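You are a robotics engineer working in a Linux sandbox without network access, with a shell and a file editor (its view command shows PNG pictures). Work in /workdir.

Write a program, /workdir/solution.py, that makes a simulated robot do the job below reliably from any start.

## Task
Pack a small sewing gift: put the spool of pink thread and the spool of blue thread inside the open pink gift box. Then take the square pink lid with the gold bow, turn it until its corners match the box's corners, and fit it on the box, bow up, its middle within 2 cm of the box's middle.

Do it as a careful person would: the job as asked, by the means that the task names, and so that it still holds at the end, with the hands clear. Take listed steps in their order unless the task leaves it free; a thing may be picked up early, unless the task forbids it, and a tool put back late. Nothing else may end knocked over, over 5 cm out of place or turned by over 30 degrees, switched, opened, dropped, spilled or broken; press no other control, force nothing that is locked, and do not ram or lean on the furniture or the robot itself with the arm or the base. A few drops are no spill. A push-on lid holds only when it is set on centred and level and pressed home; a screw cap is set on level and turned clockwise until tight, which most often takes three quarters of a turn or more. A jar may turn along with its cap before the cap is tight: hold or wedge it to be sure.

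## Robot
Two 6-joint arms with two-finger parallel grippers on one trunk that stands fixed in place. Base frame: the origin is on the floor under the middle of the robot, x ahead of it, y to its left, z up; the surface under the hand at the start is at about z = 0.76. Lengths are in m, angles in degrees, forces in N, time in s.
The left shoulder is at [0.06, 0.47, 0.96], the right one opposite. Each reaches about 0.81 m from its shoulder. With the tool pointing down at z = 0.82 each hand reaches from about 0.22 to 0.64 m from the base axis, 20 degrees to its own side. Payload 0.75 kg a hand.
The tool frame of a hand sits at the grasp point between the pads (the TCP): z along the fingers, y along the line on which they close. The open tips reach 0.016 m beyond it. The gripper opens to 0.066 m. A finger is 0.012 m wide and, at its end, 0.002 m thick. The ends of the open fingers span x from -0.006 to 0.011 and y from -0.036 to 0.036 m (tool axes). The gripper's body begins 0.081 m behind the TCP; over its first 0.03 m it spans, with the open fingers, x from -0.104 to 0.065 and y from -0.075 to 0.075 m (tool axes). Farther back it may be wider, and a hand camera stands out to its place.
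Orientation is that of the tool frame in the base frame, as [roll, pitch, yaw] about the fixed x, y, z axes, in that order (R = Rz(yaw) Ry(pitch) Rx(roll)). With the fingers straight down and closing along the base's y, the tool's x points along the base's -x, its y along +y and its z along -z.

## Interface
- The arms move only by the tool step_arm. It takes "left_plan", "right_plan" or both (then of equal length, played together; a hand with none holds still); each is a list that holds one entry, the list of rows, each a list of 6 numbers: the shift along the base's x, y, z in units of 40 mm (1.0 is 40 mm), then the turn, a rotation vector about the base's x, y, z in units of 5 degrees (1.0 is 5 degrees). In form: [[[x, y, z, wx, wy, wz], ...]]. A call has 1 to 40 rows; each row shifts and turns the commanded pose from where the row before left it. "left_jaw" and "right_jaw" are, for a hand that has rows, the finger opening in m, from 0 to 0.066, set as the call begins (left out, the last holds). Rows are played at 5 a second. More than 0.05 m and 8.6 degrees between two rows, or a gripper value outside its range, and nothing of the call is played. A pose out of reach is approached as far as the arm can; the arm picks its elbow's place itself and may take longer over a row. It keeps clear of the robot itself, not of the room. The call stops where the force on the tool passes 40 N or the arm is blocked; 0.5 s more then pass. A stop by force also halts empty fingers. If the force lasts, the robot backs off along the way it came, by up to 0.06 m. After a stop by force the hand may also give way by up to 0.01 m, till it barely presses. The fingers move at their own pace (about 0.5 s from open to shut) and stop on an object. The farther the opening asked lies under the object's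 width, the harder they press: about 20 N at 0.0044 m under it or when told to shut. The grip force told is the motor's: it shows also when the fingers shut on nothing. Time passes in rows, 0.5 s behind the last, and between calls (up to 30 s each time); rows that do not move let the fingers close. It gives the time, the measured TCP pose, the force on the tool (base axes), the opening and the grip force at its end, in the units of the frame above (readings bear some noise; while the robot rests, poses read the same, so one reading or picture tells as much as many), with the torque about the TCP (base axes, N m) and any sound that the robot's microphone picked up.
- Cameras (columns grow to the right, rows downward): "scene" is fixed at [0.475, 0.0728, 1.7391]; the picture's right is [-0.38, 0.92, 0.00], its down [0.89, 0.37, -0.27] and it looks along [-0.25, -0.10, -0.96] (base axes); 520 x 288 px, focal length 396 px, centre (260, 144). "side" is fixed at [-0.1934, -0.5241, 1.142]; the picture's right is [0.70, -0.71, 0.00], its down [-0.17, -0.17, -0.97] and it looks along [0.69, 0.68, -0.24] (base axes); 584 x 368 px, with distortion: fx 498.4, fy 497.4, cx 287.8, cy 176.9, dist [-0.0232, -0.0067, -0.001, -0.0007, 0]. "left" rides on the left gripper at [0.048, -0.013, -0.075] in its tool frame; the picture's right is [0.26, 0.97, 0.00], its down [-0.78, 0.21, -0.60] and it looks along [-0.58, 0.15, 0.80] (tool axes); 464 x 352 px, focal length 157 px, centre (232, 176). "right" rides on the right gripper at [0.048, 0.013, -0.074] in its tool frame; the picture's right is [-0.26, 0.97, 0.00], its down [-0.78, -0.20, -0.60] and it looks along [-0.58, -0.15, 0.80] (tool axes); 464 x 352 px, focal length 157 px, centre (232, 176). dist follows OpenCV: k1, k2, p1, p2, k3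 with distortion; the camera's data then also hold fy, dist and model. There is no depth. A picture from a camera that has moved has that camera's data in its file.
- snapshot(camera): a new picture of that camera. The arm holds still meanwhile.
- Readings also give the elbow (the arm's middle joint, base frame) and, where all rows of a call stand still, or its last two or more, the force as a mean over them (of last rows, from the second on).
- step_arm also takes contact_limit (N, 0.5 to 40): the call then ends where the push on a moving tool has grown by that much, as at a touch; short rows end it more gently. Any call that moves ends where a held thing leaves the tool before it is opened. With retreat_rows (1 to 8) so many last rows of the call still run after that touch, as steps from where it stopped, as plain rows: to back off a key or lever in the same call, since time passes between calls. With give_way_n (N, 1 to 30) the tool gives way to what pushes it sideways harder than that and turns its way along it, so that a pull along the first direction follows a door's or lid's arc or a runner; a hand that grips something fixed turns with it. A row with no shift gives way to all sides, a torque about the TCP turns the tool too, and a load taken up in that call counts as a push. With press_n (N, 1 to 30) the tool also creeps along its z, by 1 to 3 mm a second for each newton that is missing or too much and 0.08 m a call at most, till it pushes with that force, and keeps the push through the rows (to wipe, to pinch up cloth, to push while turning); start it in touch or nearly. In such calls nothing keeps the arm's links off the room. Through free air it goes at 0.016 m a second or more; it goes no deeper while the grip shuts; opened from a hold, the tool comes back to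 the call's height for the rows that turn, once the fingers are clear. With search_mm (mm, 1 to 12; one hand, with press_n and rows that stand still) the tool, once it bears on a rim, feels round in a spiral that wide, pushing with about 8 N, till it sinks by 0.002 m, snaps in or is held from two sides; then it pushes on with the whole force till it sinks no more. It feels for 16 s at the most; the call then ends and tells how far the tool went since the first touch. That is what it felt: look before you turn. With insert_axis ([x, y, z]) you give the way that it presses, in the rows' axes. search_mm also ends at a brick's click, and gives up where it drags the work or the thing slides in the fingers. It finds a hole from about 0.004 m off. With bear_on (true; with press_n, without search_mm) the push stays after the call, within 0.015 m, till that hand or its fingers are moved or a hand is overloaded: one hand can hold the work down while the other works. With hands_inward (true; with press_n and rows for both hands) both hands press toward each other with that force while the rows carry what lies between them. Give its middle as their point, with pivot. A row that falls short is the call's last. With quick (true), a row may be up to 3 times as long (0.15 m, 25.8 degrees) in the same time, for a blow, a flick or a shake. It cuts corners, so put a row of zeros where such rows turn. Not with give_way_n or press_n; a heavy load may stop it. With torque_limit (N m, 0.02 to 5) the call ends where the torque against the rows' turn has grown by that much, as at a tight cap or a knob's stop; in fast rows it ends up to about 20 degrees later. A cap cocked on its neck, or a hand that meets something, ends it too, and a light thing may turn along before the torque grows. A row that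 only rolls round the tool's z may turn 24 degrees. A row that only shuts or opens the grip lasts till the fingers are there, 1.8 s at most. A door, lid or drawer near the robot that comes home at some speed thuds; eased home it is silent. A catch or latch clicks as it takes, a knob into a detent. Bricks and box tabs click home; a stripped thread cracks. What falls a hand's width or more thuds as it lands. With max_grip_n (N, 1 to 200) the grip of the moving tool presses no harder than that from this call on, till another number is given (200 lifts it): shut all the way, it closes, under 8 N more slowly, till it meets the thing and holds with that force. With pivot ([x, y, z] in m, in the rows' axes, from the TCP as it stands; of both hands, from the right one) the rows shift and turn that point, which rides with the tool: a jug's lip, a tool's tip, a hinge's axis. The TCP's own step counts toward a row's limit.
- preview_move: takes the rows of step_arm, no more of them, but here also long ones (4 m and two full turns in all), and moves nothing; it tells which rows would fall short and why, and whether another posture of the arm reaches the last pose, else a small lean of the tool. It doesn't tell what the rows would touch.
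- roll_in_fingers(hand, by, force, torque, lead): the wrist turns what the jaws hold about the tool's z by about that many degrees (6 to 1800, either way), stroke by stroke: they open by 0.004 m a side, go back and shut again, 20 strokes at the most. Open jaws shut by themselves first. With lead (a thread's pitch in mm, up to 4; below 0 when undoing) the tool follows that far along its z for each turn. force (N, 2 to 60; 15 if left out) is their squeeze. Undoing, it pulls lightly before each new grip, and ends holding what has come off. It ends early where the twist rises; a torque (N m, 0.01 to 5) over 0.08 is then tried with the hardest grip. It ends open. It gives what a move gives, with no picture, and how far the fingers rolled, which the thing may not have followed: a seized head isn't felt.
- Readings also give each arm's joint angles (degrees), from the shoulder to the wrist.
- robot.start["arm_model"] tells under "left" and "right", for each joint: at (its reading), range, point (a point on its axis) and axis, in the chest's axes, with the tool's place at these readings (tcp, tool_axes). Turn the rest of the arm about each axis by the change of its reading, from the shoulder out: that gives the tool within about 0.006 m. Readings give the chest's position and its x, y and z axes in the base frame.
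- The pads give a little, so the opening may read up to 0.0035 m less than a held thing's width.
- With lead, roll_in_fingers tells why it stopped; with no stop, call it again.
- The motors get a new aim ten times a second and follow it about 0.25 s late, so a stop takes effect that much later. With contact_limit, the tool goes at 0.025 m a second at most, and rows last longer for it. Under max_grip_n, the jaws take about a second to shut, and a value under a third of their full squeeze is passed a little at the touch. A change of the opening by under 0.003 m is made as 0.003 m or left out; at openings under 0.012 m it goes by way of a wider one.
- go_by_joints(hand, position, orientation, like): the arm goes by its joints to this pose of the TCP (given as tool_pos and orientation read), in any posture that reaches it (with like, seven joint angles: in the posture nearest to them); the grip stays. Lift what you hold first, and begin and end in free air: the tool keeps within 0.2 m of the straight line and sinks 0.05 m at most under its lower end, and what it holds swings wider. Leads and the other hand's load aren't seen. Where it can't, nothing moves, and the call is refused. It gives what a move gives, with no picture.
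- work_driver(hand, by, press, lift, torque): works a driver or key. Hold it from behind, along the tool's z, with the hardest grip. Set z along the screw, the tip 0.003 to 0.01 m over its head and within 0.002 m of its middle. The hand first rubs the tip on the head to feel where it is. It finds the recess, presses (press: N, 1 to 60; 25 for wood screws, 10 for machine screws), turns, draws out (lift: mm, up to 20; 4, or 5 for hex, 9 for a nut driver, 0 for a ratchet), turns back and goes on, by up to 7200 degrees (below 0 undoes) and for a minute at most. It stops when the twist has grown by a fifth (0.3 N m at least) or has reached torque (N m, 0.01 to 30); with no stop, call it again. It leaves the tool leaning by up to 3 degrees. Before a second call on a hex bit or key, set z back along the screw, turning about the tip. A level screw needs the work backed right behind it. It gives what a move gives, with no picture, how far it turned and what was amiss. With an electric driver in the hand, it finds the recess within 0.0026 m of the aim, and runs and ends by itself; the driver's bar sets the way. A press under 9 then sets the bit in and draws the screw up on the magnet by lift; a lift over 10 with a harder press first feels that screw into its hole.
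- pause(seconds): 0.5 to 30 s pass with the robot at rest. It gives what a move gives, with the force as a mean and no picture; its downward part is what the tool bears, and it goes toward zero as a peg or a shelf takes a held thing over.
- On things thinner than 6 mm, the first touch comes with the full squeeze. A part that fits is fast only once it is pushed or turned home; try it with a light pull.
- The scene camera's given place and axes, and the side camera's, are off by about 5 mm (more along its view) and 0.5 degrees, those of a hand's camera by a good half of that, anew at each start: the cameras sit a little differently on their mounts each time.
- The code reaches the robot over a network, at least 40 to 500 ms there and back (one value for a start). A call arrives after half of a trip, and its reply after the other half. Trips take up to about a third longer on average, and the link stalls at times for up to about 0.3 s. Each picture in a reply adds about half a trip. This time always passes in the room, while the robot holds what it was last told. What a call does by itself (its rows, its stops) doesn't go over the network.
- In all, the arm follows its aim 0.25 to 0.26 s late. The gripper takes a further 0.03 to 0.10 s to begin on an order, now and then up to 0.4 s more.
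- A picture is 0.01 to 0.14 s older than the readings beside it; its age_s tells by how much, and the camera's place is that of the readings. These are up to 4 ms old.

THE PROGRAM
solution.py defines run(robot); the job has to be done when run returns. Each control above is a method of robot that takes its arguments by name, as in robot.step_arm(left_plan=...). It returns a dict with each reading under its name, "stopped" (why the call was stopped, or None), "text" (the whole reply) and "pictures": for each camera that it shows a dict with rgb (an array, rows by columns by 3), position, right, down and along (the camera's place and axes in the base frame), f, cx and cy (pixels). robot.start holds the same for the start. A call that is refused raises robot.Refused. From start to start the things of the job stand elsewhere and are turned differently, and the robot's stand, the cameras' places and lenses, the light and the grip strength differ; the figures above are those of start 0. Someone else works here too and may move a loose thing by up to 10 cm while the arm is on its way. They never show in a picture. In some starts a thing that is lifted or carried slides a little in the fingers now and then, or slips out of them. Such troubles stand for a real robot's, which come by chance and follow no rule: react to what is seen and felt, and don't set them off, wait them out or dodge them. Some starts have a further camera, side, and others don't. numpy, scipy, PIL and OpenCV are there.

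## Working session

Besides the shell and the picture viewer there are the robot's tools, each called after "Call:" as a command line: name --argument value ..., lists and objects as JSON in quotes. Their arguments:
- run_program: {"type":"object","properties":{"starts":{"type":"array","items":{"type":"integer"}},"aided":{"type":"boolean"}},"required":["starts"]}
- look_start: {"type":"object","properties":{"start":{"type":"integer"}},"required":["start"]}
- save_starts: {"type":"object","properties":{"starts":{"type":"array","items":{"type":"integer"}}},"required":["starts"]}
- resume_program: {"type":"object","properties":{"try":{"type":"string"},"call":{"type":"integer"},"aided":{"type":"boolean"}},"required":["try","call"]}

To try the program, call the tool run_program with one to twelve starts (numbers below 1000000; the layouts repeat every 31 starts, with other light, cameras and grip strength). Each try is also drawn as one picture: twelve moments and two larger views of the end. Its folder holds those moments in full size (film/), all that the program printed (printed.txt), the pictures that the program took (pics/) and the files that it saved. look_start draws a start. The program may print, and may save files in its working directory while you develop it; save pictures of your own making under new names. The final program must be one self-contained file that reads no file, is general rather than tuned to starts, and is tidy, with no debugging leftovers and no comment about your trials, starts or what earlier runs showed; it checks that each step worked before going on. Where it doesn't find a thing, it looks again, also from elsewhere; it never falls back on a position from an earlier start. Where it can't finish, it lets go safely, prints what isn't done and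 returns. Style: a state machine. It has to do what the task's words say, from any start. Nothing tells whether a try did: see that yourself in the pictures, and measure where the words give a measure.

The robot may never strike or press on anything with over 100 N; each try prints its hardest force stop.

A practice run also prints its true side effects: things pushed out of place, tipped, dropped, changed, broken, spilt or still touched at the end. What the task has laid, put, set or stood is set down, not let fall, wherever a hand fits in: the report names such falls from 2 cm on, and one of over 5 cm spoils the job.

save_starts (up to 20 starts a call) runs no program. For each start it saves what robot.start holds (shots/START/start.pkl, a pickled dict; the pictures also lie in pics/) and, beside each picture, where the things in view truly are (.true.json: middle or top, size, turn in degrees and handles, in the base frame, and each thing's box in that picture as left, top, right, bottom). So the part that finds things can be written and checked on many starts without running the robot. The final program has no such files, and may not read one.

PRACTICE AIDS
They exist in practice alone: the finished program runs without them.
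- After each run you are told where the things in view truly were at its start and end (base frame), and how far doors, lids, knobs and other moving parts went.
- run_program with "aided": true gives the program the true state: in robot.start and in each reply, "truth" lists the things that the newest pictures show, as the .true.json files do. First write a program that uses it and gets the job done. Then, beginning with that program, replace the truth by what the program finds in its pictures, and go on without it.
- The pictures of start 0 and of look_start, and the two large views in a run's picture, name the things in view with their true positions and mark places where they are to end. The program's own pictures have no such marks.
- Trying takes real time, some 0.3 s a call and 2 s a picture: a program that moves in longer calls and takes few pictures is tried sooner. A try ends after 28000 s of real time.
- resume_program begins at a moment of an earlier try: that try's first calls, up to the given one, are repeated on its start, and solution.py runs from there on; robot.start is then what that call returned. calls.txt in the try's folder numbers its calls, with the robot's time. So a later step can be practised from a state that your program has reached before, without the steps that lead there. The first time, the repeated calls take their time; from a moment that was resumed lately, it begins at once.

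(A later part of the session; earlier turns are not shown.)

```bash
cd /workdir; cat src/bb_spools.py src/c_hand.py src/d_arm.py
```

```text
# ---------------------------------------------------------------- spools

WANTED = ("pink", "blue")
RING = np.array([turn_z(k * math.pi / 8)[:, 0] for k in range(16)])


class Spool:
    """A spool at the point of its support under its middle; a lying one has its axis along x."""

    def __init__(self, pose, colour, lying=False):
        self.pose, self.place, self.colour, self.lying = pose, pose[:3, 3], colour, lying
        self.spread, self.height = (0.024, 2 * SPOOL_RADIUS) if lying else (SPOOL_RADIUS, SPOOL_HEIGHT)
        self.outline = np.vstack([RING * self.spread, RING * self.spread + UP * self.height])

    def seen_from(self, tool):
        return Spool(inverse(tool) @ self.pose, self.colour, self.lying)


def flange_edges(eye, focal):
    edges = []
    for outward in RING:
        point = outward * SPOOL_RADIUS + UP * (SPOOL_HEIGHT - FLANGE * (outward @ eye > SPOOL_RADIUS))
        along = 0.0013 * np.cross(UP, outward)
        edges.append((point - along, point + along, outward, WHITE, 0.0))
    return edges


def thread_colour(view, foot):
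    """Colour of a standing spool's thread, or None where the flange hides it."""
    sight = view.eye - foot
    facing = math.atan2(sight[1], sight[0])
    points = np.array([turn_z(facing + angle) @ [THREAD_RADIUS, 0, z]
                       for angle in np.linspace(-0.8, 0.8, 7) for z in np.linspace(0.007, 0.031, 9)])
    at_top = points + (sight - points) * (SPOOL_HEIGHT - points[:, 2:]) / (sight[2] - points[:, 2:])
    pixels = view.project(foot + points)
    seen = (np.linalg.norm(at_top[:, :2], axis=1) > SPOOL_RADIUS + 0.0015) & (view.sample(view.free, pixels) > 0.99)
    if seen.sum() < 7:
        return None
    flange = view.sample(view.rgb, view.project(foot + UP * SPOOL_HEIGHT + 0.009 * RING))
    red, green, blue = np.log((np.median(view.sample(view.rgb, pixels)[seen], axis=0) + 2) / np.median(flange, axis=0))
    if green - blue > 0.45:
        return "yellow"
    if blue - red > 0.22 and blue - green > 0.1:
        return "blue"
    return "pink" if red - green > 0.22 and green - blue < 0.03 else None


def standing_spools(view, area, base_z):
    """Standing spools, told by the white flange and its dark bore; the clearest first."""
    plan = Plan(view, area, base_z + SPOOL_HEIGHT, 0.0015, 0.03)
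    white, free = plan.layer(view.white), plan.layer(view.free) > 0.99
    tops = np.array([plan.at(white, 0.009 * outward) for outward in RING])
    besides = np.array([plan.at(white, 0.0175 * outward) for outward in RING])
    rims = np.array([plan.at(free, 0.0175 * outward) for outward in RING])
    dimmest, level = np.percentile(tops, (10, 50), axis=0)
    score = (np.mean(ramp(tops - besides, 0.03, 0.25) * rims, axis=0) * ramp(dimmest - level, -0.3, -0.12)
             * ramp(dimmest - plan.at(white, (0, 0)), 0.03, 0.2) * ramp(level, 4.1, 4.5))
    spools, breadth = [], cv2.GaussianBlur(score, (0, 0), 1.5)
    while score.max() > 0.5 and len(spools) < 8:
        i, j = np.unravel_index(np.argmax(breadth * (score > 0.5)), score.shape)
        score[max(i - 14, 0):i + 15, max(j - 14, 0):j + 15] = 0
        guess = frame([plan.xs[i], plan.ys[j], base_z])
        reach = max(3, round(0.0035 * view.focal[0] / np.linalg.norm(guess[:3, 3] + UP * SPOOL_HEIGHT - view.eye)))
        fit = fit_pose(view, guess, flange_edges, [0.004, 0.004, 1e-4], 0.01, (reach, 3, 2))
        if fit.support > 0.35:
            spools.append(Spool(fit.pose, thread_colour(view, fit.pose[:3, 3])))
    return spools


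def lying_spool(view, area, base_z, colour):
    """A spool of this colour on its side: a patch of thread between two white flanges; or None."""
    plan = Plan(view, area, base_z + SPOOL_RADIUS, 0.002, 0.04)
    thread, white, free = (plan.layer(m) for m in (getattr(view, colour), view.white, view.free))
    brightest = cv2.dilate(white * free * (thread < 0.4), np.ones((5, 5)))
    beyond = np.maximum(thread, 0.3 * (1 - free))

    def score_at(rot):
        def mean(layer, xs, ys):
            return np.mean([plan.at(layer, rot @ [x, y, 0]) for x in xs for y in ys], axis=0)
        body = mean(thread * free, (-0.012, -0.006, 0, 0.006, 0.012), (-0.008, 0, 0.008))
        spill = mean(beyond, (-0.012, 0, 0.012), (-0.018, 0.018)) + mean(beyond, (-0.026, 0.026), (-0.007, 0, 0.007))
        ends = [np.mean([ramp(plan.at(brightest, rot @ [x, y, 0]) - plan.at(white, (0, 0)), -0.15, 0.15)
                         for y in (-0.009, 0, 0.009)], axis=0) for x in (-0.02, 0.02)]
        return (body - spill) * np.minimum(*ends)

    score, pose = plan.best(score_at, np.radians(np.arange(0, 180, 7.5)))
    pose[2, 3] = base_z
    return Spool(pose, colour, lying=True) if score > 0.5 else None


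def spools_in(view, area, base_z):
    """The standing spools in an area, and the wanted ones that lie there."""
    spools = standing_spools(view, area, base_z)
    for spool in spools:
        view.hide(apply(spool.pose, spool.outline), 1)
    missing = [colour for colour in WANTED if all(spool.colour != colour for spool in spools)]
    return spools + list(filter(None, (lying_spool(view, area, base_z, colour) for colour in missing)))

# ---------------------------------------------------------------- the hand's shape

# A finger's sections along the tool's z: (z, least x, greatest x, inner y, outer y), y from the pad.
FINGER = ((0.016, -0.006, 0.008, 0.0, 0.002), (-0.005, -0.014, 0.015, 0.002, 0.012),
          (-0.025, -0.020, 0.021, 0.005, 0.021), (-0.048, -0.027, 0.031, 0.007, 0.027),
          (-0.080, -0.022, 0.022, 0.008, 0.027))
# Rail, gripper body, camera and bracket as (x range, y range, z range).
BODY = (((-0.025, 0.025), (-0.076, 0.076), (-0.102, -0.078)), ((-0.042, 0.030), (-0.035, 0.035), (-0.200, -0.090)),
        ((0.030, 0.065), (-0.026, 0.026), (-0.100, -0.072)), ((-0.120, -0.040), (-0.028, 0.028), (-0.135, -0.088)))


def finger_corners(opening, sign):
    return np.array([[[x, sign * (opening / 2 + y), z] for x in (x0, x1) for y in (y0, y1)]
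                     for z, x0, x1, y0, y1 in FINGER])


def hand_parts(opening):
    """Corners of the convex parts of a hand, in the tool frame."""
    parts = [corners[k:k + 2].reshape(-1, 3) for corners in (finger_corners(opening, s) for s in (-1, 1))
             for k in range(len(FINGER) - 1)]
    return parts + [np.stack(np.meshgrid(*block), -1).reshape(-1, 3) for block in BODY]


def hand_cloud(opening):
    """Points about 6 mm apart that fill a hand, in the tool frame."""
    points = []
    for part in hand_parts(opening):
        block = part.reshape(2, 2, 2, 3)
        for axis in range(3):
            first, last = np.take(block, 0, axis), np.take(block, -1, axis)
            block = np.linspace(first, last, 2 + int(np.linalg.norm(last - first, axis=-1).max() / 0.006), axis=axis)
        points.append(block.reshape(-1, 3))
    return np.vstack(points)


def clearance(points, box, spools):
    """Least distance of the points from the box's walls, the spools and the robot's stand."""
    def gap(beside, top):
        return np.hypot(beside.clip(0), (points[:, 2] - top).clip(0)).min()

    from_middle = np.abs(apply(inverse(box), points)[:, :2]).max(axis=1)
    gaps = [gap(np.abs(from_middle - BOX_HALF + BOX_WALL / 2) - BOX_WALL / 2, RIM_Z),
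            gap(points[:, 0] - STAND_X, STAND_Z)]
    for spool in spools:
        gaps.append(gap(np.linalg.norm(points[:, :2] - spool.place[:2], axis=1) - spool.spread,
                        spool.place[2] + spool.height))
    return min(gaps)


def hide_fingers(view, tool, opening):
    for part in hand_parts(opening)[:-len(BODY)]:
        view.hide(apply(tool, part), 5)


# The outline of a fingertip from the hand's camera: back edge, end, inner edge; y from the pad.
TIP_OUTLINE = ((0.0153, 0.0180, -0.020), (0.0085, 0.0002, 0.016), (-0.0017, 0.0, 0.016), (-0.0141, 0.0034, -0.020))


def fit_fingers(view, opening):
    """Where the fingers truly are for a view given in the tool frame: the camera sits a little off."""
    def edges_of(eye, focal):
        edges = []
        for sign in (-1, 1):
            line = (np.array(TIP_OUTLINE) + [0, opening / 2, 0]) * [1, sign, 1]
            for start, end, outward in zip(line, line[1:], ([1, 0, 0], [0, -sign, 1], [0, -sign, 0])):
                gap = 0.001 * unit(end - start)
                edges.append((start + gap, end - gap, np.array(outward), SHADE, 0.0))
        return edges

    def match(pose, gap):
        _, pixels, normals, _ = edge_points(view, pose, edges_of)
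        inside, outside = (view.sample(view.light, pixels + d * normals) for d in (-gap, gap))
        return np.clip(outside - inside, -0.2, 0.6).mean()

    steps = np.arange(-0.0075, 0.008, 0.0025)
    guesses = [max((frame([x, y, z]) for x in steps for y in steps), key=lambda pose: match(pose, 3))
               for z in (-0.006, -0.002, 0.002, 0.006)]
    fits = [fit_pose(view, guess, edges_of, 0.004, 0.3, (5, 3, 2, 2)) for guess in guesses]
    return max(fits, key=lambda fit: match(fit.pose, 1))


# ---------------------------------------------------------------- arms

JOINT_LOW = np.radians([-170, -85, 22, -165, 8, -165])
JOINT_HIGH = np.radians([170, 76, 160, 165, 120, 165])
OPEN, EMPTY = 0.066, 0.007
TRAVEL_Z = 0.94
SIDEWAYS = np.array([0.0, 1.0, 0.0])


class Stopped(Exception):
    """A move ended early: the arm met something or the held thing left the fingers."""


def tool_rotation(heading, lean=0.0):
    """Fingers down with the camera looking along heading, then leant to point that way."""
    return turn_z(heading) @ turn(SIDEWAYS * (math.pi - lean))


def heading_of(tool):
    return math.atan2(-tool[0, 1], tool[1, 1])


def aimed_at(target, heading, lean, distance):
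    """Tool pose that has the target in the open part of the hand's picture, this far beyond the TCP."""
    return frame(target, tool_rotation(heading, lean)) @ frame([-0.02, 0, -distance])


class Linkage:
    """Arm kinematics in the angles: waist, lean, elbow bend, forearm roll, wrist bend, tool roll."""

    def __init__(self, start, side):
        model = start["arm_model"][side]
        points = np.array(model["point"])
        self.shoulder = points[1] + start["chest position"]
        chain = [points[1], points[3], points[5], model["tcp"]]
        self.upper, self.fore, self.hand = np.linalg.norm(np.diff(chain, axis=0), axis=1)

    def forward(self, q):
        upper = turn_z(q[0]) @ turn(SIDEWAYS * q[1])
        fore = upper @ turn(SIDEWAYS * q[2])
        tool = fore @ Rotation.from_euler("ZYZ", q[3:]).as_matrix()
        return frame(self.shoulder + self.upper * upper[:, 2] + self.fore * fore[:, 2] + self.hand * tool[:, 2], tool)

    def solve(self, pose):
        """Joint angles for a tool pose; for one out of reach, those of the stretched arm."""
        wrist = pose[:3, 3] - self.hand * pose[:3, 2] - self.shoulder
        span = min(np.linalg.norm(wrist), self.upper + self.fore - 1e-6)
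        bend = math.acos(np.clip((span ** 2 - self.upper ** 2 - self.fore ** 2) / (2 * self.upper * self.fore), -1, 1))
        waist = math.atan2(wrist[1], wrist[0])
        lean = (math.atan2(math.hypot(wrist[0], wrist[1]), wrist[2])
                - math.atan2(self.fore * math.sin(bend), self.upper + self.fore * math.cos(bend)))
        m = (turn_z(waist) @ turn(SIDEWAYS * (lean + bend))).T @ pose[:3, :3]
        return np.array([waist, lean, bend, math.atan2(m[1, 2], m[0, 2]),
                         math.acos(np.clip(m[2, 2], -1, 1)), math.atan2(m[2, 1], -m[2, 0])])

    def dead_band(self, q):
        """Half the travel of each joint's command that friction swallows on reversing."""
        out = self.upper * math.sin(q[1]) + self.fore * math.sin(q[1] + q[2])
        return np.radians([0.15, 0.25 + 2.0 * max(out, 0.2), 0.38, 0.1, 0.15, 0.15])


class Arm:
    """One arm and its camera. Poses are true ones: the readings plus joint offsets learnt by sight."""

    def __init__(self, robot, side):
        self.robot, self.side = robot, side
        self.links = Linkage(robot.start, side)
        self.offsets = np.zeros(6)
        self.doubt = np.diag(np.radians([1.2, 1.2, 1.8, 2.5, 2.5, 2.5]) ** 2)
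        self.slack = np.zeros(6)
        self.calibrated = False
        self.read(robot.start)
        self.command = self.links.forward(self.q)
        picture = robot.start["pictures"][side]
        self.given_mount = self.mount = inverse(self.command) @ View(picture).pose
        self.finger_pictures = [picture["rgb"]] if self.opening > OPEN - 0.001 else []

    @property
    def pose(self):
        return self.links.forward(self.q + self.offsets)

    def read(self, reply):
        rot = Rotation.from_euler("xyz", reply[self.side + "_orientation"], degrees=True).as_matrix()
        self.q = self.links.solve(frame(reply[self.side + "_tool_pos"], rot))
        self.opening = reply[self.side + "_opening"]

    def joints_for(self, pose):
        return self.links.solve(pose) - self.offsets

    def bearing(self, place):
        return math.atan2(place[1] - self.links.shoulder[1], place[0] - self.links.shoulder[0])

    def strain(self, pose):
        """Cost of a pose: it grows as the arm stretches or the wrist twists, and is infinite out of range."""
        q = self.joints_for(pose)
        if any(np.any(angles < JOINT_LOW) or np.any(angles > JOINT_HIGH) for angles in (q, q + self.offsets)):
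            return math.inf
        bend, roll = np.degrees(q[[2, 5]])
        return (max(52 - bend, 0) / 14) ** 2 + (roll / 130) ** 4

    def eased(self, pose):
        """The pose, leant outwards as far as the arm needs to hold it with a bent elbow."""
        outwards = turn_z(self.bearing(pose[:3, 3])) @ SIDEWAYS * -math.radians(2)
        for _ in range(25):
            if self.links.solve(pose)[2] > math.radians(30):
                break
            pose = advanced(pose, np.r_[0, 0, 0, outwards])
        return pose

    def raised(self, pose, z=TRAVEL_Z):
        return self.eased(shifted(pose, UP * max(0.0, z - pose[2, 3])))

    def play(self, commands, jaw=None):
        """Send commanded poses as rows."""
        rows, last = [], self.command
        for pose in commands:
            step = difference(pose, last)
            parts = max(1, math.ceil(max(np.linalg.norm(step[:3]) / 0.045, np.linalg.norm(step[3:]) / 0.14)))
            rows += [[float(v) for v in np.r_[step[:3] / 0.04, np.degrees(step[3:]) / 5] / parts]] * parts
            last = pose
        options = {} if jaw is None else {self.side + "_jaw": float(jaw)}
        for first in range(0, len(rows), 40):
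            reply = self.robot.step_arm(**{self.side + "_plan": [rows[first:first + 40]]}, **options)
            self.read(reply)
            if reply["stopped"]:
                self.command, self.slack = self.links.forward(self.q), np.zeros(6)
                raise Stopped(reply["stopped"])
        self.command = last

    def follow(self, joint_path, jaw=None):
        """Lead each joint through the path, taking up its dead band whenever it reverses."""
        bias = self.links.solve(self.command) - self.q - self.slack * self.links.dead_band(self.q)
        commands, last = [], self.q
        for q in joint_path:
            travel = q - last
            self.slack = self.slack + (np.sign(travel) - self.slack) * ramp(np.abs(travel), 0.0004, 0.002)
            aim = q + bias + self.slack * self.links.dead_band(q)
            aim[2] = max(aim[2], math.radians(12))
            commands.append(self.links.forward(aim))
            last = q
        self.play(commands + commands[-1:], jaw)

    def move(self, *goals, speed=0.18, jaw=None):
        """Go through the goals in straight lines."""
        path, last = [], self.pose
        for goal in goals:
            step = difference(goal, last)
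            rows = max(1, math.ceil(5 * max(np.linalg.norm(step[:3]), 0.28 * np.linalg.norm(step[3:])) / speed))
            path += [self.joints_for(advanced(last, step * k / rows)) for k in range(1, rows + 1)]
            last = goal
        self.follow(path, jaw)

    def travel(self, goal, speed=0.18, jaw=None):
        """Rise above the things, cross over with the wrist turning within its range, and come down to the goal."""
        start, end = self.raised(self.pose), self.raised(goal)
        before, after = (self.bearing(pose[:3, 3]) + wrap(heading_of(pose) - self.bearing(pose[:3, 3]))
                         for pose in (start, end))
        rest = difference(end, frame(start[:3, 3], turn_z(after - before) @ start[:3, :3]))
        between = [self.eased(advanced(frame(start[:3, 3], turn_z((after - before) * share) @ start[:3, :3]),
                                       rest * share)) for share in (0.25, 0.5, 0.75)]
        self.move(start, *between, end, speed=speed, jaw=jaw)
        if goal[2, 3] < end[2, 3]:
            self.move(end, goal, speed=speed)

    def arrive(self, goal, speed, across, height):
        """Go to the goal, then correct what friction and sag have left until it is met this closely."""
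        self.move(goal, speed=speed)
        for _ in range(4):
            miss = difference(goal, self.pose)
            if np.linalg.norm(miss[:2]) < across and abs(miss[2]) < height and np.linalg.norm(miss[3:]) < 8 * across:
                break
            self.follow([self.joints_for(goal)])

    def grip(self, opening):
        self.play([self.command] * 5, opening)

    def look(self):
        picture = self.robot.snapshot(camera=self.side)["pictures"][self.side]
        view = View(picture)
        self.q = self.links.solve(view.pose @ inverse(self.given_mount))
        if self.opening > OPEN - 0.001 and len(self.finger_pictures) < 6:
            self.finger_pictures.append(picture["rgb"])
            blend = View({**picture, "rgb": np.mean(self.finger_pictures, axis=0)})
            blend.pose = self.given_mount
            fit = fit_fingers(blend, self.opening)
            if fit.support > 0.65:
                self.mount = inverse(fit.pose) @ self.given_mount
        view.pose = self.pose @ self.mount
        hide_fingers(view, self.pose, self.opening)
        return view

    def anchor(self, view, seen, expected=None):
        """Learn joint offsets from a thing seen standing on the table; correct the view and return the thing's pose.

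        Its height and levelness always count, its place and turn only where an expected pose bears them out."""
        known = on_table(seen if expected is None else expected)
        known = known @ frame([0, 0, 0], turn_z(round((yaw_of(seen) - yaw_of(known)) / (math.pi / 2)) * math.pi / 2))
        in_hand = inverse(self.pose) @ seen
        slopes = np.stack([difference(self.links.forward(self.q + self.offsets + 1e-4 * joint) @ in_hand, seen) / 1e-4
                           for joint in np.eye(6)], axis=1)
        miss = difference(known, seen)
        noise = np.diag(np.r_[0.008, 0.008, 0.002, np.radians([0.5, 0.5, 1.2])] ** 2)
        self.doubt = self.doubt + np.eye(6) * math.radians(0.2) ** 2
        total = slopes @ self.doubt @ slopes.T + noise
        for rows in ([2, 3, 4],) if expected is None else ([0, 1, 2, 3, 4, 5], [2, 3, 4]):
            weights = np.linalg.inv(total[np.ix_(rows, rows)])
            if miss[rows] @ weights @ miss[rows] < 25:
                gain = self.doubt @ slopes[rows].T @ weights
                self.offsets = self.offsets + gain @ miss[rows]
                self.doubt = self.doubt - gain @ slopes[rows] @ self.doubt
                self.calibrated = True
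                break
        view.pose = self.pose @ self.mount
        return self.pose @ in_hand
```

```bash
cd /workdir; cat src/e_plan.py
```

```text
# ---------------------------------------------------------------- choosing poses

PADS = np.array([0.003, 0.0, 0.006])
SLOT = 0.021


def cheapest(arm, options, opening, box, spools):
    """Of (cost, tool pose) options, the best one that the arm reaches with room for the hand, with its cost."""
    cloud, best = hand_cloud(opening), (math.inf, None)
    for cost, pose in sorted(((cost + arm.strain(pose), pose) for cost, pose in options), key=lambda o: o[0]):
        if cost >= best[0]:
            break
        room = clearance(apply(pose, cloud), box, spools)
        cost += (max(0.016 - room, 0) / 0.007) ** 2
        if room > 0.003 and cost < best[0]:
            best = cost, pose
    return best


def plan_pick(arm, spool, box, others):
    """Cost, tool pose and opening for taking a spool."""
    if spool.lying:
        ways = [([yaw_of(spool.pose) + k * math.pi / 2 for k in turns], opening)
                for turns, opening in (((0, 2), 0.05), ((1, 3), OPEN))]
    else:
        ways = [(arm.bearing(spool.place) + np.radians(np.arange(-120, 121, 15)), 0.05)]
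    middle = spool.place + UP * (0.015 if spool.lying else 0.031)
    plans = []
    for headings, opening in ways:
        options = [((lean / 12) ** 2, frame(middle, tool_rotation(heading, math.radians(lean))) @ frame(-PADS))
                   for heading in headings for lean in range(-32, 33, 8)]
        plans.append((*cheapest(arm, options, opening, box, others), opening))
    return min(plans, key=lambda plan: plan[0])


def release_opening(held):
    by_the_ends = held.lying and abs(held.pose[1, 0]) > 0.7
    return (SPOOL_HEIGHT if by_the_ends else 2 * SPOOL_RADIUS) + 0.012


def put_down(held, spot, heading, lean):
    """Cost and tool pose that set a held spool on a spot."""
    rot = tool_rotation(heading, math.radians(lean))
    tilt = tilt_of(rot @ held.pose[:3, :3])
    foot = spot + UP * (held.spread * math.sin(tilt) - 0.001)
    return (math.degrees(tilt) / 11) ** 2, frame(foot, rot) @ frame(-held.place)


def plan_packing(arm, held, box, packed):
    """Cost and tool pose for setting a held spool into the box, leaving room for another."""
    options = []
    for k, along, aside, drop in product(range(4), (-SLOT, SLOT, -0.028, 0.028), (0, -0.009, 0.009), (0, 0.007, 0.014)):
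        spot = apply(box, SIDES[k] @ [along, aside, BOX_FLOOR + drop])
        if all(apart(spot, other.place) > held.spread + other.spread + 0.003 for other in packed):
            for lean in (0, 5, 10, 15, 20):
                cost, pose = put_down(held, spot, yaw_of(box) + k * math.pi / 2, lean)
                options.append((cost + drop / 0.004, pose))
    return cheapest(arm, options, release_opening(held), box, packed)


def plan_handover(arm, other, held, box, spools):
    """Cost and tool pose for standing a held spool on a free spot that the other arm reaches too."""
    options = []
    for x, y in product(np.arange(0.24, 0.45, 0.02), np.arange(-0.2, 0.21, 0.02)):
        spot = np.array([x, y, TABLE_Z])
        beside_box = np.abs(apply(inverse(box), spot)[:2]).max() > BOX_HALF + 0.045
        if beside_box and all(apart(spot, spool.place) > 0.06 for spool in spools):
            taking = other.strain(frame(spot + UP * 0.04, tool_rotation(other.bearing(spot), math.radians(5))))
            for aside, lean in product((0, -0.7, 0.7), (0, 8, 16)):
                cost, pose = put_down(held, spot, arm.bearing(spot) + aside, lean)
                options.append((cost + taking, pose))
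    return cheapest(arm, options, release_opening(held), box, spools)


def rim_frames(box):
    """The four poses in which the lid stands square on the level of the rim."""
    return [box @ frame(UP * BOX_HEIGHT, side) for side in SIDES]


def seating_strain(arm, rim, grasp):
    return arm.strain(shifted(rim @ grasp, UP * 0.02))


def plan_lid_grasp(arm, lid, box):
    """Tool pose in the lid's frame that pinches the bow's knot and can also be reached over the box."""
    best = math.inf, None
    for heading, lean in product((0, math.pi), np.radians(np.arange(0, 46, 5))):
        grasp = (frame(UP * (LID_HEIGHT + 0.014 * math.cos(lean) + 0.009 * math.sin(lean)), tool_rotation(heading, lean))
                 @ frame(-PADS))
        cost = (arm.strain(lid @ grasp) + min(seating_strain(arm, rim, grasp) for rim in rim_frames(box))
                + (lean / 0.5) ** 2)
        if cost < best[0]:
            best = cost, grasp
    return best[1]


def hooked(rim, corner, tilt, outward, height):
    """Lid pose dipping towards a corner, which lies outward of its place and at this height over the rim."""
    dip = turn(unit(np.cross(UP, corner)) * math.radians(tilt))
    return rim @ frame(corner * (LID_HALF + outward) + UP * height, dip) @ frame(-corner * LID_HALF)
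```

```bash
cd /workdir; cat src/f_job.py | head -c 29000
```

```text
# ---------------------------------------------------------------- the job

PARKS = ((0.26, 0.52, 1.05), (0.12, 0.70, 1.10))
LOOKOUTS = [np.array([x, y, TABLE_Z]) for x, y in
            ((0.35, -0.2), (0.42, 0.0), (0.27, -0.05), (0.3, -0.38), (0.48, -0.25), (0.35, 0.2), (0.35, 0.42))]
BOX_CORNERS, LID_CORNERS = block_corners(BOX_HALF, BOX_HEIGHT), block_corners(LID_HALF, LID_HEIGHT)
HANDOVER_COST = 2.5
# The lid's way onto the box, as (tilt, outward, height) of its low corner: it hooks over that corner of the box,
# is drawn in against both walls, and only then comes level.
HOVER, DIPPED, DRAWN_IN = (7, 0.005, 0.008), (7, 0.005, -0.006), (7, 0.0, -0.007)
SUNK, HOME = (3, -0.0003, -0.021), (0, 0.0, -0.031)
# How far it is drawn in beyond the middle, attempt by attempt.
PULLS = (0.0016, 0.0024, 0.0010)
LID_WAIT, LID_TRAVEL_Z = np.array([0.34, 0.38, 0.97]), 0.965


def best_of(fits):
    return max(fits, key=lambda fit: fit.count * fit.support)


def best_fit(view, guesses, edges_of):
    return best_of(fit_pose(view, guess, edges_of, 0.03, (8, 8, 10), (14, 10, 6, 4, 3, 2, 2)) for guess in guesses)


class Job:
    """The state machine: each state is a method that returns the next one."""

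    def __init__(self, robot):
        self.robot = robot
        self.left, self.right = Arm(robot, "left"), Arm(robot, "right")
        self.arm = self.right
        self.overview = self.box = self.lid = self.spool = None
        self.held_spool = self.held_lid = None
        self.quarter = self.corner = None
        self.pulls = cycle(PULLS)
        self.packed, self.loose, self.set_in = [], [], set()
        self.closed = False

    def run(self):
        visits, state = Counter(), self.survey
        while state:
            visits[state] += 1
            if visits[state] > (24 if state == self.inspect_box else 10):
                state = None if state == self.give_up else self.give_up
                continue
            try:
                state = state()
            except (Stopped, self.robot.Refused) as reason:
                print("A move was cut short:", reason)
                state = self.give_up if state == self.give_up else self.recover
        for colour in self.missing():
            print(f"Not done: the {colour} spool is not in the box.")
        print("Done: both spools are in the box and the lid is on." if self.closed else "Not done: the lid is not on.")

    # ------------------------------------------------------------ moving and looking

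    def other(self, arm):
        return self.left if arm is self.right else self.right

    def park(self, arm, place=PARKS[0]):
        """Take an arm out of the way; a lid in its hand stays level."""
        place = np.multiply(place, [1, 1 if arm is self.left else -1, 1])
        pose, speed = frame(place, tool_rotation(arm.bearing(place))), 0.28
        if arm is self.left and self.held_lid is not None:
            pose, speed = frame(LID_WAIT, turn_z(arm.bearing(LID_WAIT) - heading_of(arm.pose)) @ arm.pose[:3, :3]), 0.12
        if apart(pose[:3, 3], arm.pose[:3, 3]) > 0.05:
            arm.travel(pose, speed)

    def use(self, arm):
        """Give the middle of the table to this arm."""
        self.park(self.other(arm))
        self.arm = arm
        return arm

    def look_from_above(self, place=PARKS[0]):
        for arm in (self.other(self.arm), self.arm):
            self.park(arm, place)
        self.overview = View(self.robot.snapshot(camera="scene")["pictures"]["scene"])

    def look(self, arm):
        view = arm.look()
        if self.held_spool and arm is self.arm:
            view.hide(apply(arm.pose @ self.held_spool.pose, self.held_spool.outline), 6)
        return view

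    def look_at(self, arm, target, lean, distance, aside=0.0):
        """A picture of a place, taken from the arm's side of it or turned aside from there."""
        poses = (arm.raised(aimed_at(target, arm.bearing(target) + aside * share, math.radians(lean + more), distance))
                 for share in (1, 0.5, 0) for more in (0, -10, -20, 10))
        pose = next((pose for pose in poses if arm.strain(pose) < math.inf), None)
        if pose is not None:
            arm.travel(pose, jaw=None if self.held_spool else OPEN)
        return self.look(arm)

    def sight_box(self, arm, view, expected):
        """The box's pose in a hand's picture, or None; the sight also calibrates the arm."""
        fit = best_fit(view, (expected, search_box(view, around(expected[:3, 3], 0.13))[1]), box_edges)
        return arm.anchor(view, fit.pose, expected) if fit.support > 0.62 and fit.count > 45 else None

    def look_at_box(self, arm, aside=0.0):
        """Update the box's place from a hand's picture and return that, or None if the box is not seen."""
        view = self.look_at(arm, self.box[:3, 3] + UP * 0.05, 12, 0.17, aside)
        box = self.sight_box(arm, view, self.box)
        if box is None:
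            return None
        self.box = on_table(box)
        return view

    def sight_spools(self, view, area):
        view.hide(apply(self.box, BOX_CORNERS), 2)
        return spools_in(view, area, TABLE_Z)

    def missing(self):
        return [colour for colour in WANTED if all(spool.colour != colour for spool in self.packed)]

    # ------------------------------------------------------------ states: the box

    def survey(self):
        """Find the box from above, or else with the hands' cameras."""
        for place in PARKS:
            self.look_from_above(place)
            score, guess = search_box(self.overview, WORK_AREA)
            if score > 0.55:
                self.box = fit_on_table(self.overview, guess, box_edges).pose
                return self.inspect_box
        for target in LOOKOUTS:
            arm = self.arm if self.held_spool else self.use(self.left if target[1] > 0.1 else self.right)
            view = self.look_at(arm, target, 10, 0.26)
            box = self.sight_box(arm, view, search_box(view, WORK_AREA)[1])
            if box is not None:
                self.box = on_table(box)
                return self.inspect_box
        return self.survey

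    def inspect_box(self):
        """Measure where the box is and see which spools are in it."""
        arm, sights = self.use(self.arm), []
        for aside in (0.0, 1.0, -1.0):
            before = self.box[:3, 3]
            view = self.look_at_box(arm, aside)
            if view is None:
                continue
            if apart(self.box[:3, 3], before) > 0.025:
                return self.inspect_box
            sights.append(spools_in(view, around(self.box[:3, 3], BOX_HALF), TABLE_Z + BOX_FLOOR))
            self.packed = max(sights, key=len)
            for spool, colour in zip([spool for spool in self.packed if spool.colour is None],
                                     [colour for colour in self.missing() if colour in self.set_in]):
                spool.colour = colour
            if all(spool.colour for spool in self.packed) and not self.set_in & set(self.missing()):
                break
        if not sights:
            return self.survey
        if self.held_spool:
            return self.pack_spool
        return self.find_spool if self.missing() else self.find_lid

    # ------------------------------------------------------------ states: the spools

    def find_spool(self):
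        """Look at the spools from the side until the thread of a missing one shows."""
        colour = self.missing()[0]
        self.set_in.discard(colour)
        seen = self.loose + self.sight_spools(self.overview, WORK_AREA)
        targets = [(spool.place, 0.0) for wanted in (colour, None) for spool in seen if spool.colour == wanted]
        for target, aside in targets + [(target, aside) for aside in (0.0, 1.0) for target in LOOKOUTS]:
            arm = self.use(self.left if target[1] > 0.1 else self.right)
            self.loose = self.sight_spools(self.look_at(arm, target, 20, 0.19, aside), around(target, 0.2))
            self.spool = next((spool for spool in self.loose if spool.colour == colour), None)
            if self.spool:
                return self.approach_spool
        return self.survey

    def pick_plan(self, arm):
        return plan_pick(arm, self.spool, self.box, [spool for spool in self.loose if spool is not self.spool])

    def packing_costs(self, arm, held):
        """Costs of packing a held spool with this arm, and of leaving that to the other one."""
        upright = Spool(inverse(frame(UP * 0.037, tool_rotation(0))), held.colour)
        return (plan_packing(arm, held, self.box, self.packed)[0],
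                plan_packing(self.other(arm), upright, self.box, self.packed)[0] + HANDOVER_COST)

    def fetching_cost(self, arm):
        cost, grasp, _ = self.pick_plan(arm)
        return cost if grasp is None else cost + min(self.packing_costs(arm, self.spool.seen_from(grasp)))

    def refind_spool(self, view):
        """Update the spools from a close picture; false if the wanted one is no longer to be seen."""
        old = self.spool
        near = self.sight_spools(view, around(old.place, 0.14))
        same = [spool for spool in near if spool.colour == old.colour
                or (spool.colour is None and apart(spool.place, old.place) < 0.012)]
        self.loose = near + [spool for spool in self.loose
                             if spool is not old and all(apart(spool.place, new.place) > 0.025 for new in near)]
        if same:
            self.spool = min(same, key=lambda spool: apart(spool.place, old.place))
            self.spool.colour = old.colour
        return bool(same)

    def approach_spool(self):
        """Bring the arm that suits best over the spool."""
        arm = self.use(min((self.right, self.left), key=self.fetching_cost))
        if not arm.calibrated and self.look_at_box(arm) is None:
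            return self.survey
        return self.take_spool if self.refind_spool(self.look_at(arm, self.spool.place, 12, 0.17)) else self.survey

    def take_spool(self):
        """Come down to the spool, looking twice on the way whether it is still there; grip and lift it."""
        arm = self.arm
        _, grasp, opening = self.pick_plan(arm)
        if grasp is None:
            return self.survey
        arm.travel(shifted(grasp, UP * 0.05), jaw=opening)
        for tolerance, height in ((0.008, 0.03), (0.004, 0.0)):
            planned = self.spool
            if not self.refind_spool(self.look(arm)):
                return self.approach_spool
            if apart(self.spool.place, planned.place) > tolerance or self.spool.lying != planned.lying:
                return self.take_spool
            grasp = shifted(grasp, self.spool.place - planned.place)
            arm.arrive(shifted(grasp, UP * height), 0.05, 0.002, 0.004)
        arm.grip(0.0)
        self.held_spool = self.spool.seen_from(arm.pose)
        self.held_spool.place[1] = 0.0
        self.loose.remove(self.spool)
        arm.move(shifted(arm.pose, UP * 0.03), speed=0.08)
        return self.inspect_box if arm.opening > EMPTY else self.recover

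    def set_down(self, goal):
        """Lower the held spool until it stands, let go and rise."""
        arm = self.arm
        arm.arrive(shifted(goal, UP * 0.045), 0.1, 0.003, 0.01)
        arm.arrive(shifted(goal, UP * 0.010), 0.06, 0.003, 0.005)
        arm.arrive(goal, 0.03, 0.005, 0.002)
        opening, self.held_spool = release_opening(self.held_spool), None
        arm.grip(opening)
        arm.move(shifted(arm.pose, UP * 0.04), arm.raised(arm.pose), speed=0.09)

    def pack_spool(self):
        """Set the held spool into the box, if this arm reaches in well enough."""
        arm = self.arm
        if arm.opening < EMPTY:
            return self.recover
        own, handed = self.packing_costs(arm, self.held_spool)
        if handed < own:
            return self.hand_over
        _, goal = plan_packing(arm, self.held_spool, self.box, self.packed)
        if goal is None:
            return self.give_up
        arm.travel(arm.raised(goal))
        if fit_pose(self.look(arm), self.box, box_edges, 0.002, 0.5, (5, 3, 2)).support < 0.45:
            return self.inspect_box
        self.set_in.add(self.held_spool.colour)
        self.set_down(goal)
        return self.inspect_box

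    def hand_over(self):
        """Stand the held spool where the other arm can take it."""
        arm, held = self.arm, self.held_spool
        _, goal = plan_handover(arm, self.other(arm), held, self.box, self.loose)
        if goal is None:
            return self.give_up
        known = len(self.loose)
        near = self.sight_spools(self.look_at(arm, apply(goal, held.place), 12, 0.17), around(goal[:3, 3], 0.1))
        self.loose += [spool for spool in near if all(apart(spool.place, old.place) > 0.02 for old in self.loose)]
        if len(self.loose) > known:
            return self.hand_over
        arm.travel(arm.raised(goal))
        self.set_down(goal)
        self.spool = Spool(on_table(goal @ held.pose), held.colour, held.lying)
        self.loose.append(self.spool)
        return self.approach_spool

    # ------------------------------------------------------------ states: the lid

    def sight_lid(self, view, expected):
        """The lid's pose in the left hand's picture, be it flat or aslant on something; or None."""
        flat = [search_lid(view, around(expected[:3, 3], 0.14), z)[1] for z in (TABLE_Z, TABLE_Z + 0.04, RIM_Z - 0.02)]
        for tilts in ([], [0.35], [0.7]):
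            aslant = [pose @ frame([0, 0, 0], turn(side[:, 0] * tilt)) for pose, side, tilt in product(flat, SIDES, tilts)]
            fit = best_fit(view, aslant or [expected] + flat, lid_edges)
            if fit.support > 0.6 and fit.count > 50:
                return self.left.anchor(view, fit.pose)
        return None

    def find_lid(self):
        """Find the lid from above, then measure it with the left hand's camera."""
        self.look_from_above()
        arm = self.use(self.left)
        if not arm.calibrated:
            self.look_at_box(arm)
        matches = sorted((search_lid(self.overview, WORK_AREA, z) for z in (TABLE_Z, RIM_Z - 0.02)), key=lambda m: -m[0])
        guesses = [fit_on_table(self.overview, pose, lid_edges).pose for score, pose in matches if score > 0.3]
        for guess in guesses + [frame(target) for target in reversed(LOOKOUTS)]:
            self.lid = self.sight_lid(self.look_at(arm, guess[:3, 3] + UP * LID_HEIGHT, 8, 0.16), guess)
            if self.lid is not None:
                return self.take_lid
        return self.find_lid

    def take_lid(self):
        """Pinch the knot of the bow, lift the lid and see how it hangs."""
        arm = self.left
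        grasp = plan_lid_grasp(arm, self.lid, self.box)
        if grasp is None:
            return self.give_up
        arm.travel(self.lid @ shifted(grasp, UP * 0.045), jaw=OPEN)
        for tolerance, height in ((0.012, 0.028), (0.005, 0.008)):
            planned, self.lid = self.lid, self.sight_lid(arm.look(), self.lid)
            if self.lid is None:
                return self.find_lid
            self.lid = self.lid @ frame([0, 0, 0], turn_z(math.pi * (self.lid[:3, 0] @ planned[:3, 0] < 0)))
            if apart(self.lid[:3, 3], planned[:3, 3]) > tolerance or self.lid[:3, 0] @ planned[:3, 0] < 0.99:
                return self.take_lid
            arm.arrive(self.lid @ shifted(grasp, UP * height), 0.06, 0.0015, 0.004)
        arm.grip(0.042)
        arm.arrive(self.lid @ grasp, 0.04, 0.0015, 0.002)
        arm.grip(0.0)
        self.held_lid = inverse(arm.pose) @ self.lid
        arm.move(shifted(arm.pose, self.lid[:3, 2] * 0.04), speed=0.06)
        arm.move(arm.raised(arm.pose, LID_TRAVEL_Z), speed=0.12)
        return self.watch_box if self.lid_in_hand() else self.recover

    def lid_in_hand(self):
        """Measure how the lid hangs in the fingers; false if it is gone."""
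        if self.left.opening < EMPTY:
            return False
        fit = best_fit(self.left.look(), [self.left.pose @ self.held_lid], lid_edges)
        if fit.support > 0.5:
            self.held_lid = inverse(self.left.pose) @ fit.pose
        return True

    def watching_view(self, lid):
        """The right hand's picture without the left hand, and without the lid if its pose is given."""
        view = self.right.look()
        for part in hand_parts(self.left.opening):
            view.hide(apply(self.left.pose, part), 4)
        if lid is not None:
            view.hide(apply(lid, LID_CORNERS), 4)
        return view

    def watch_box(self):
        """Post the right hand beside the box, so that its camera sees box and lid together."""
        if apart(self.left.pose[:3, 3], self.box[:3, 3]) < 0.14:
            self.park(self.left)
        for heading, lean in product((90, 70, 105), (50, 40)):
            pose = aimed_at(self.box[:3, 3] + UP * 0.08, math.radians(heading), math.radians(lean), 0.22)
            if self.right.strain(pose) == math.inf:
                continue
            self.right.travel(pose, jaw=OPEN)
            box = self.sight_box(self.right, self.watching_view(self.left.pose @ self.held_lid), self.box)
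            if box is not None:
                moved, self.box = apart(box[:3, 3], self.box[:3, 3]), box
                return self.watch_box if moved > 0.025 else self.bring_lid
        self.look_from_above()
        score, guess = search_box(self.overview, WORK_AREA)
        if score > 0.55:
            self.box = fit_on_table(self.overview, guess, box_edges).pose
        return self.watch_box

    def watch_lid(self, guess, on_box):
        """The lid's pose beside the box in the right hand's picture, or None; also follows small moves of the box."""
        view = self.watching_view(None)
        if on_box:
            lid = fit_pose(view, guess, lid_edges, (0.002, 0.002, 0.01), (4, 4, 0.7), (10, 6, 4, 3, 2, 2))
        else:
            lid = best_of(fit_pose(view, shifted(guess, [x, y, 0]), lid_edges, 0.01, 4, (10, 6, 4, 3, 2, 2))
                          for x, y in product((0, -0.02, 0.02), repeat=2))
        view.hide(apply(lid.pose, LID_CORNERS), 4)
        box = fit_pose(view, self.box, box_edges, (0.01, 0.01, 0.0003), (0.1, 0.1, 4), (8, 5, 3, 2, 2))
        if lid.support < 0.35 or box.support < 0.55:
            return None
        self.box = box.pose
        return lid.pose

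    def follow_lid(self, on_box=False):
        """Tie the held lid's pose to what the right hand sees; false if it is not seen."""
        lid = self.watch_lid(self.left.pose @ self.held_lid, on_box)
        if lid is not None:
            self.held_lid = inverse(self.left.pose) @ lid
        return lid is not None

    def tool_for(self, stage, pull=0.0):
        tilt, outward, height = stage
        lid = hooked(rim_frames(self.box)[self.quarter], self.corner, tilt, outward - pull, height)
        return lid @ inverse(self.held_lid)

    def lid_depths(self, lid):
        """How far each corner of the lid's skirt is below the rim."""
        return BOX_HEIGHT - apply(inverse(self.box) @ lid, LID_CORNERS[::2])[:, 2]

    def bring_lid(self):
        """Turn the lid to match the box and hold it just over the rim, one corner low."""
        arm, rims = self.left, rim_frames(self.box)
        self.quarter = min(range(4), key=lambda k: seating_strain(arm, rims[k], inverse(self.held_lid)))
        homeward = apply(inverse(rims[self.quarter]), arm.links.shoulder)
        self.corner = np.array([math.copysign(1, homeward[0]), math.copysign(1, homeward[1]), 0])
        above = shifted(self.tool_for(HOVER), UP * 0.012)
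        if arm.strain(above) == math.inf:
            return self.return_lid
        arm.travel(arm.raised(above, above[2, 3] + 0.02), speed=0.12)
        arm.move(above, speed=0.06)
        if not self.lid_in_hand():
            return self.recover
        for _ in range(5):
            if not self.follow_lid():
                return self.watch_box
            miss = difference(self.tool_for(HOVER) @ self.held_lid, arm.pose @ self.held_lid)
            if np.linalg.norm(miss[:2]) < 0.003 and abs(miss[2]) < 0.007 and np.linalg.norm(miss[3:]) < 0.025:
                return self.seat_lid
            arm.arrive(self.tool_for(HOVER), 0.05, 0.0015, 0.005)
        return self.bring_lid

    def seat_lid(self):
        """Hook the lid over the box, level it and press it home; lift it again if it catches on the rim."""
        arm, pull = self.left, next(self.pulls)
        arm.arrive(self.tool_for(DIPPED), 0.03, 0.002, 0.002)
        if self.follow_lid():
            arm.arrive(self.tool_for(DRAWN_IN, pull), 0.015, 0.0015, 0.004)
            arm.move(self.tool_for(SUNK, pull), speed=0.02)
            if self.sunk_by(0.003):
                arm.move(self.tool_for(HOME), speed=0.02)
                if self.sunk_by(0.020):
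                    return self.release_lid
        arm.move(shifted(arm.pose, UP * 0.04), speed=0.05)
        return self.bring_lid if self.lid_in_hand() else self.recover

    def sunk_by(self, depth):
        return self.follow_lid(on_box=True) and self.lid_depths(self.left.pose @ self.held_lid).min() > depth

    def release_lid(self):
        """Open the fingers and rise."""
        arm = self.left
        self.lid, self.held_lid = arm.pose @ self.held_lid, None
        arm.grip(0.04)
        arm.move(shifted(arm.pose, UP * 0.03), arm.raised(arm.pose), speed=0.08)
        return self.check_lid

    def check_lid(self):
        """With the hand away, see that the lid sits low, level and in the middle."""
        self.park(self.left)
        lid = self.watch_lid(self.lid, on_box=True)
        self.closed = (lid is not None and self.lid_depths(lid).min() > 0.018
                       and apart(lid[:3, 3], self.box[:3, 3]) < 0.01)
        return self.finish if self.closed else self.find_lid

    def put_lid_back(self):
        arm = self.left
        goal = self.lid @ inverse(self.held_lid)
        arm.travel(shifted(goal, UP * 0.02), speed=0.12)
        arm.arrive(goal, 0.04, 0.005, 0.003)
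        self.held_lid = None
        arm.grip(0.04)

    def return_lid(self):
        """Lay the lid back where it was taken, to grip it anew."""
        self.put_lid_back()
        return self.find_lid

    # ------------------------------------------------------------ states: trouble and end

    def recover(self):
        """Rise clear, feel whether the hand still holds its thing, and look at the table anew."""
        arm = self.arm
        arm.move(arm.raised(arm.pose), speed=0.08)
        if arm.opening < EMPTY:
            self.held_spool = self.held_lid = None
        if self.held_lid is not None:
            return self.watch_box
        if self.held_spool is None:
            arm.grip(OPEN)
        return self.survey if self.missing() else self.find_lid

    def give_up(self):
        """Set down what is held, and stop."""
        if self.held_lid is not None:
            self.put_lid_back()
        if self.held_spool:
            _, goal = plan_handover(self.arm, self.arm, self.held_spool, self.box, self.loose)
            self.arm.travel(self.arm.raised(goal))
            self.set_down(goal)
        return self.finish

    def finish(self):
        """Take both hands clear."""
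        for arm in (self.other(self.arm), self.arm):
            self.park(arm)


def run(robot):
    Job(robot).run()
```

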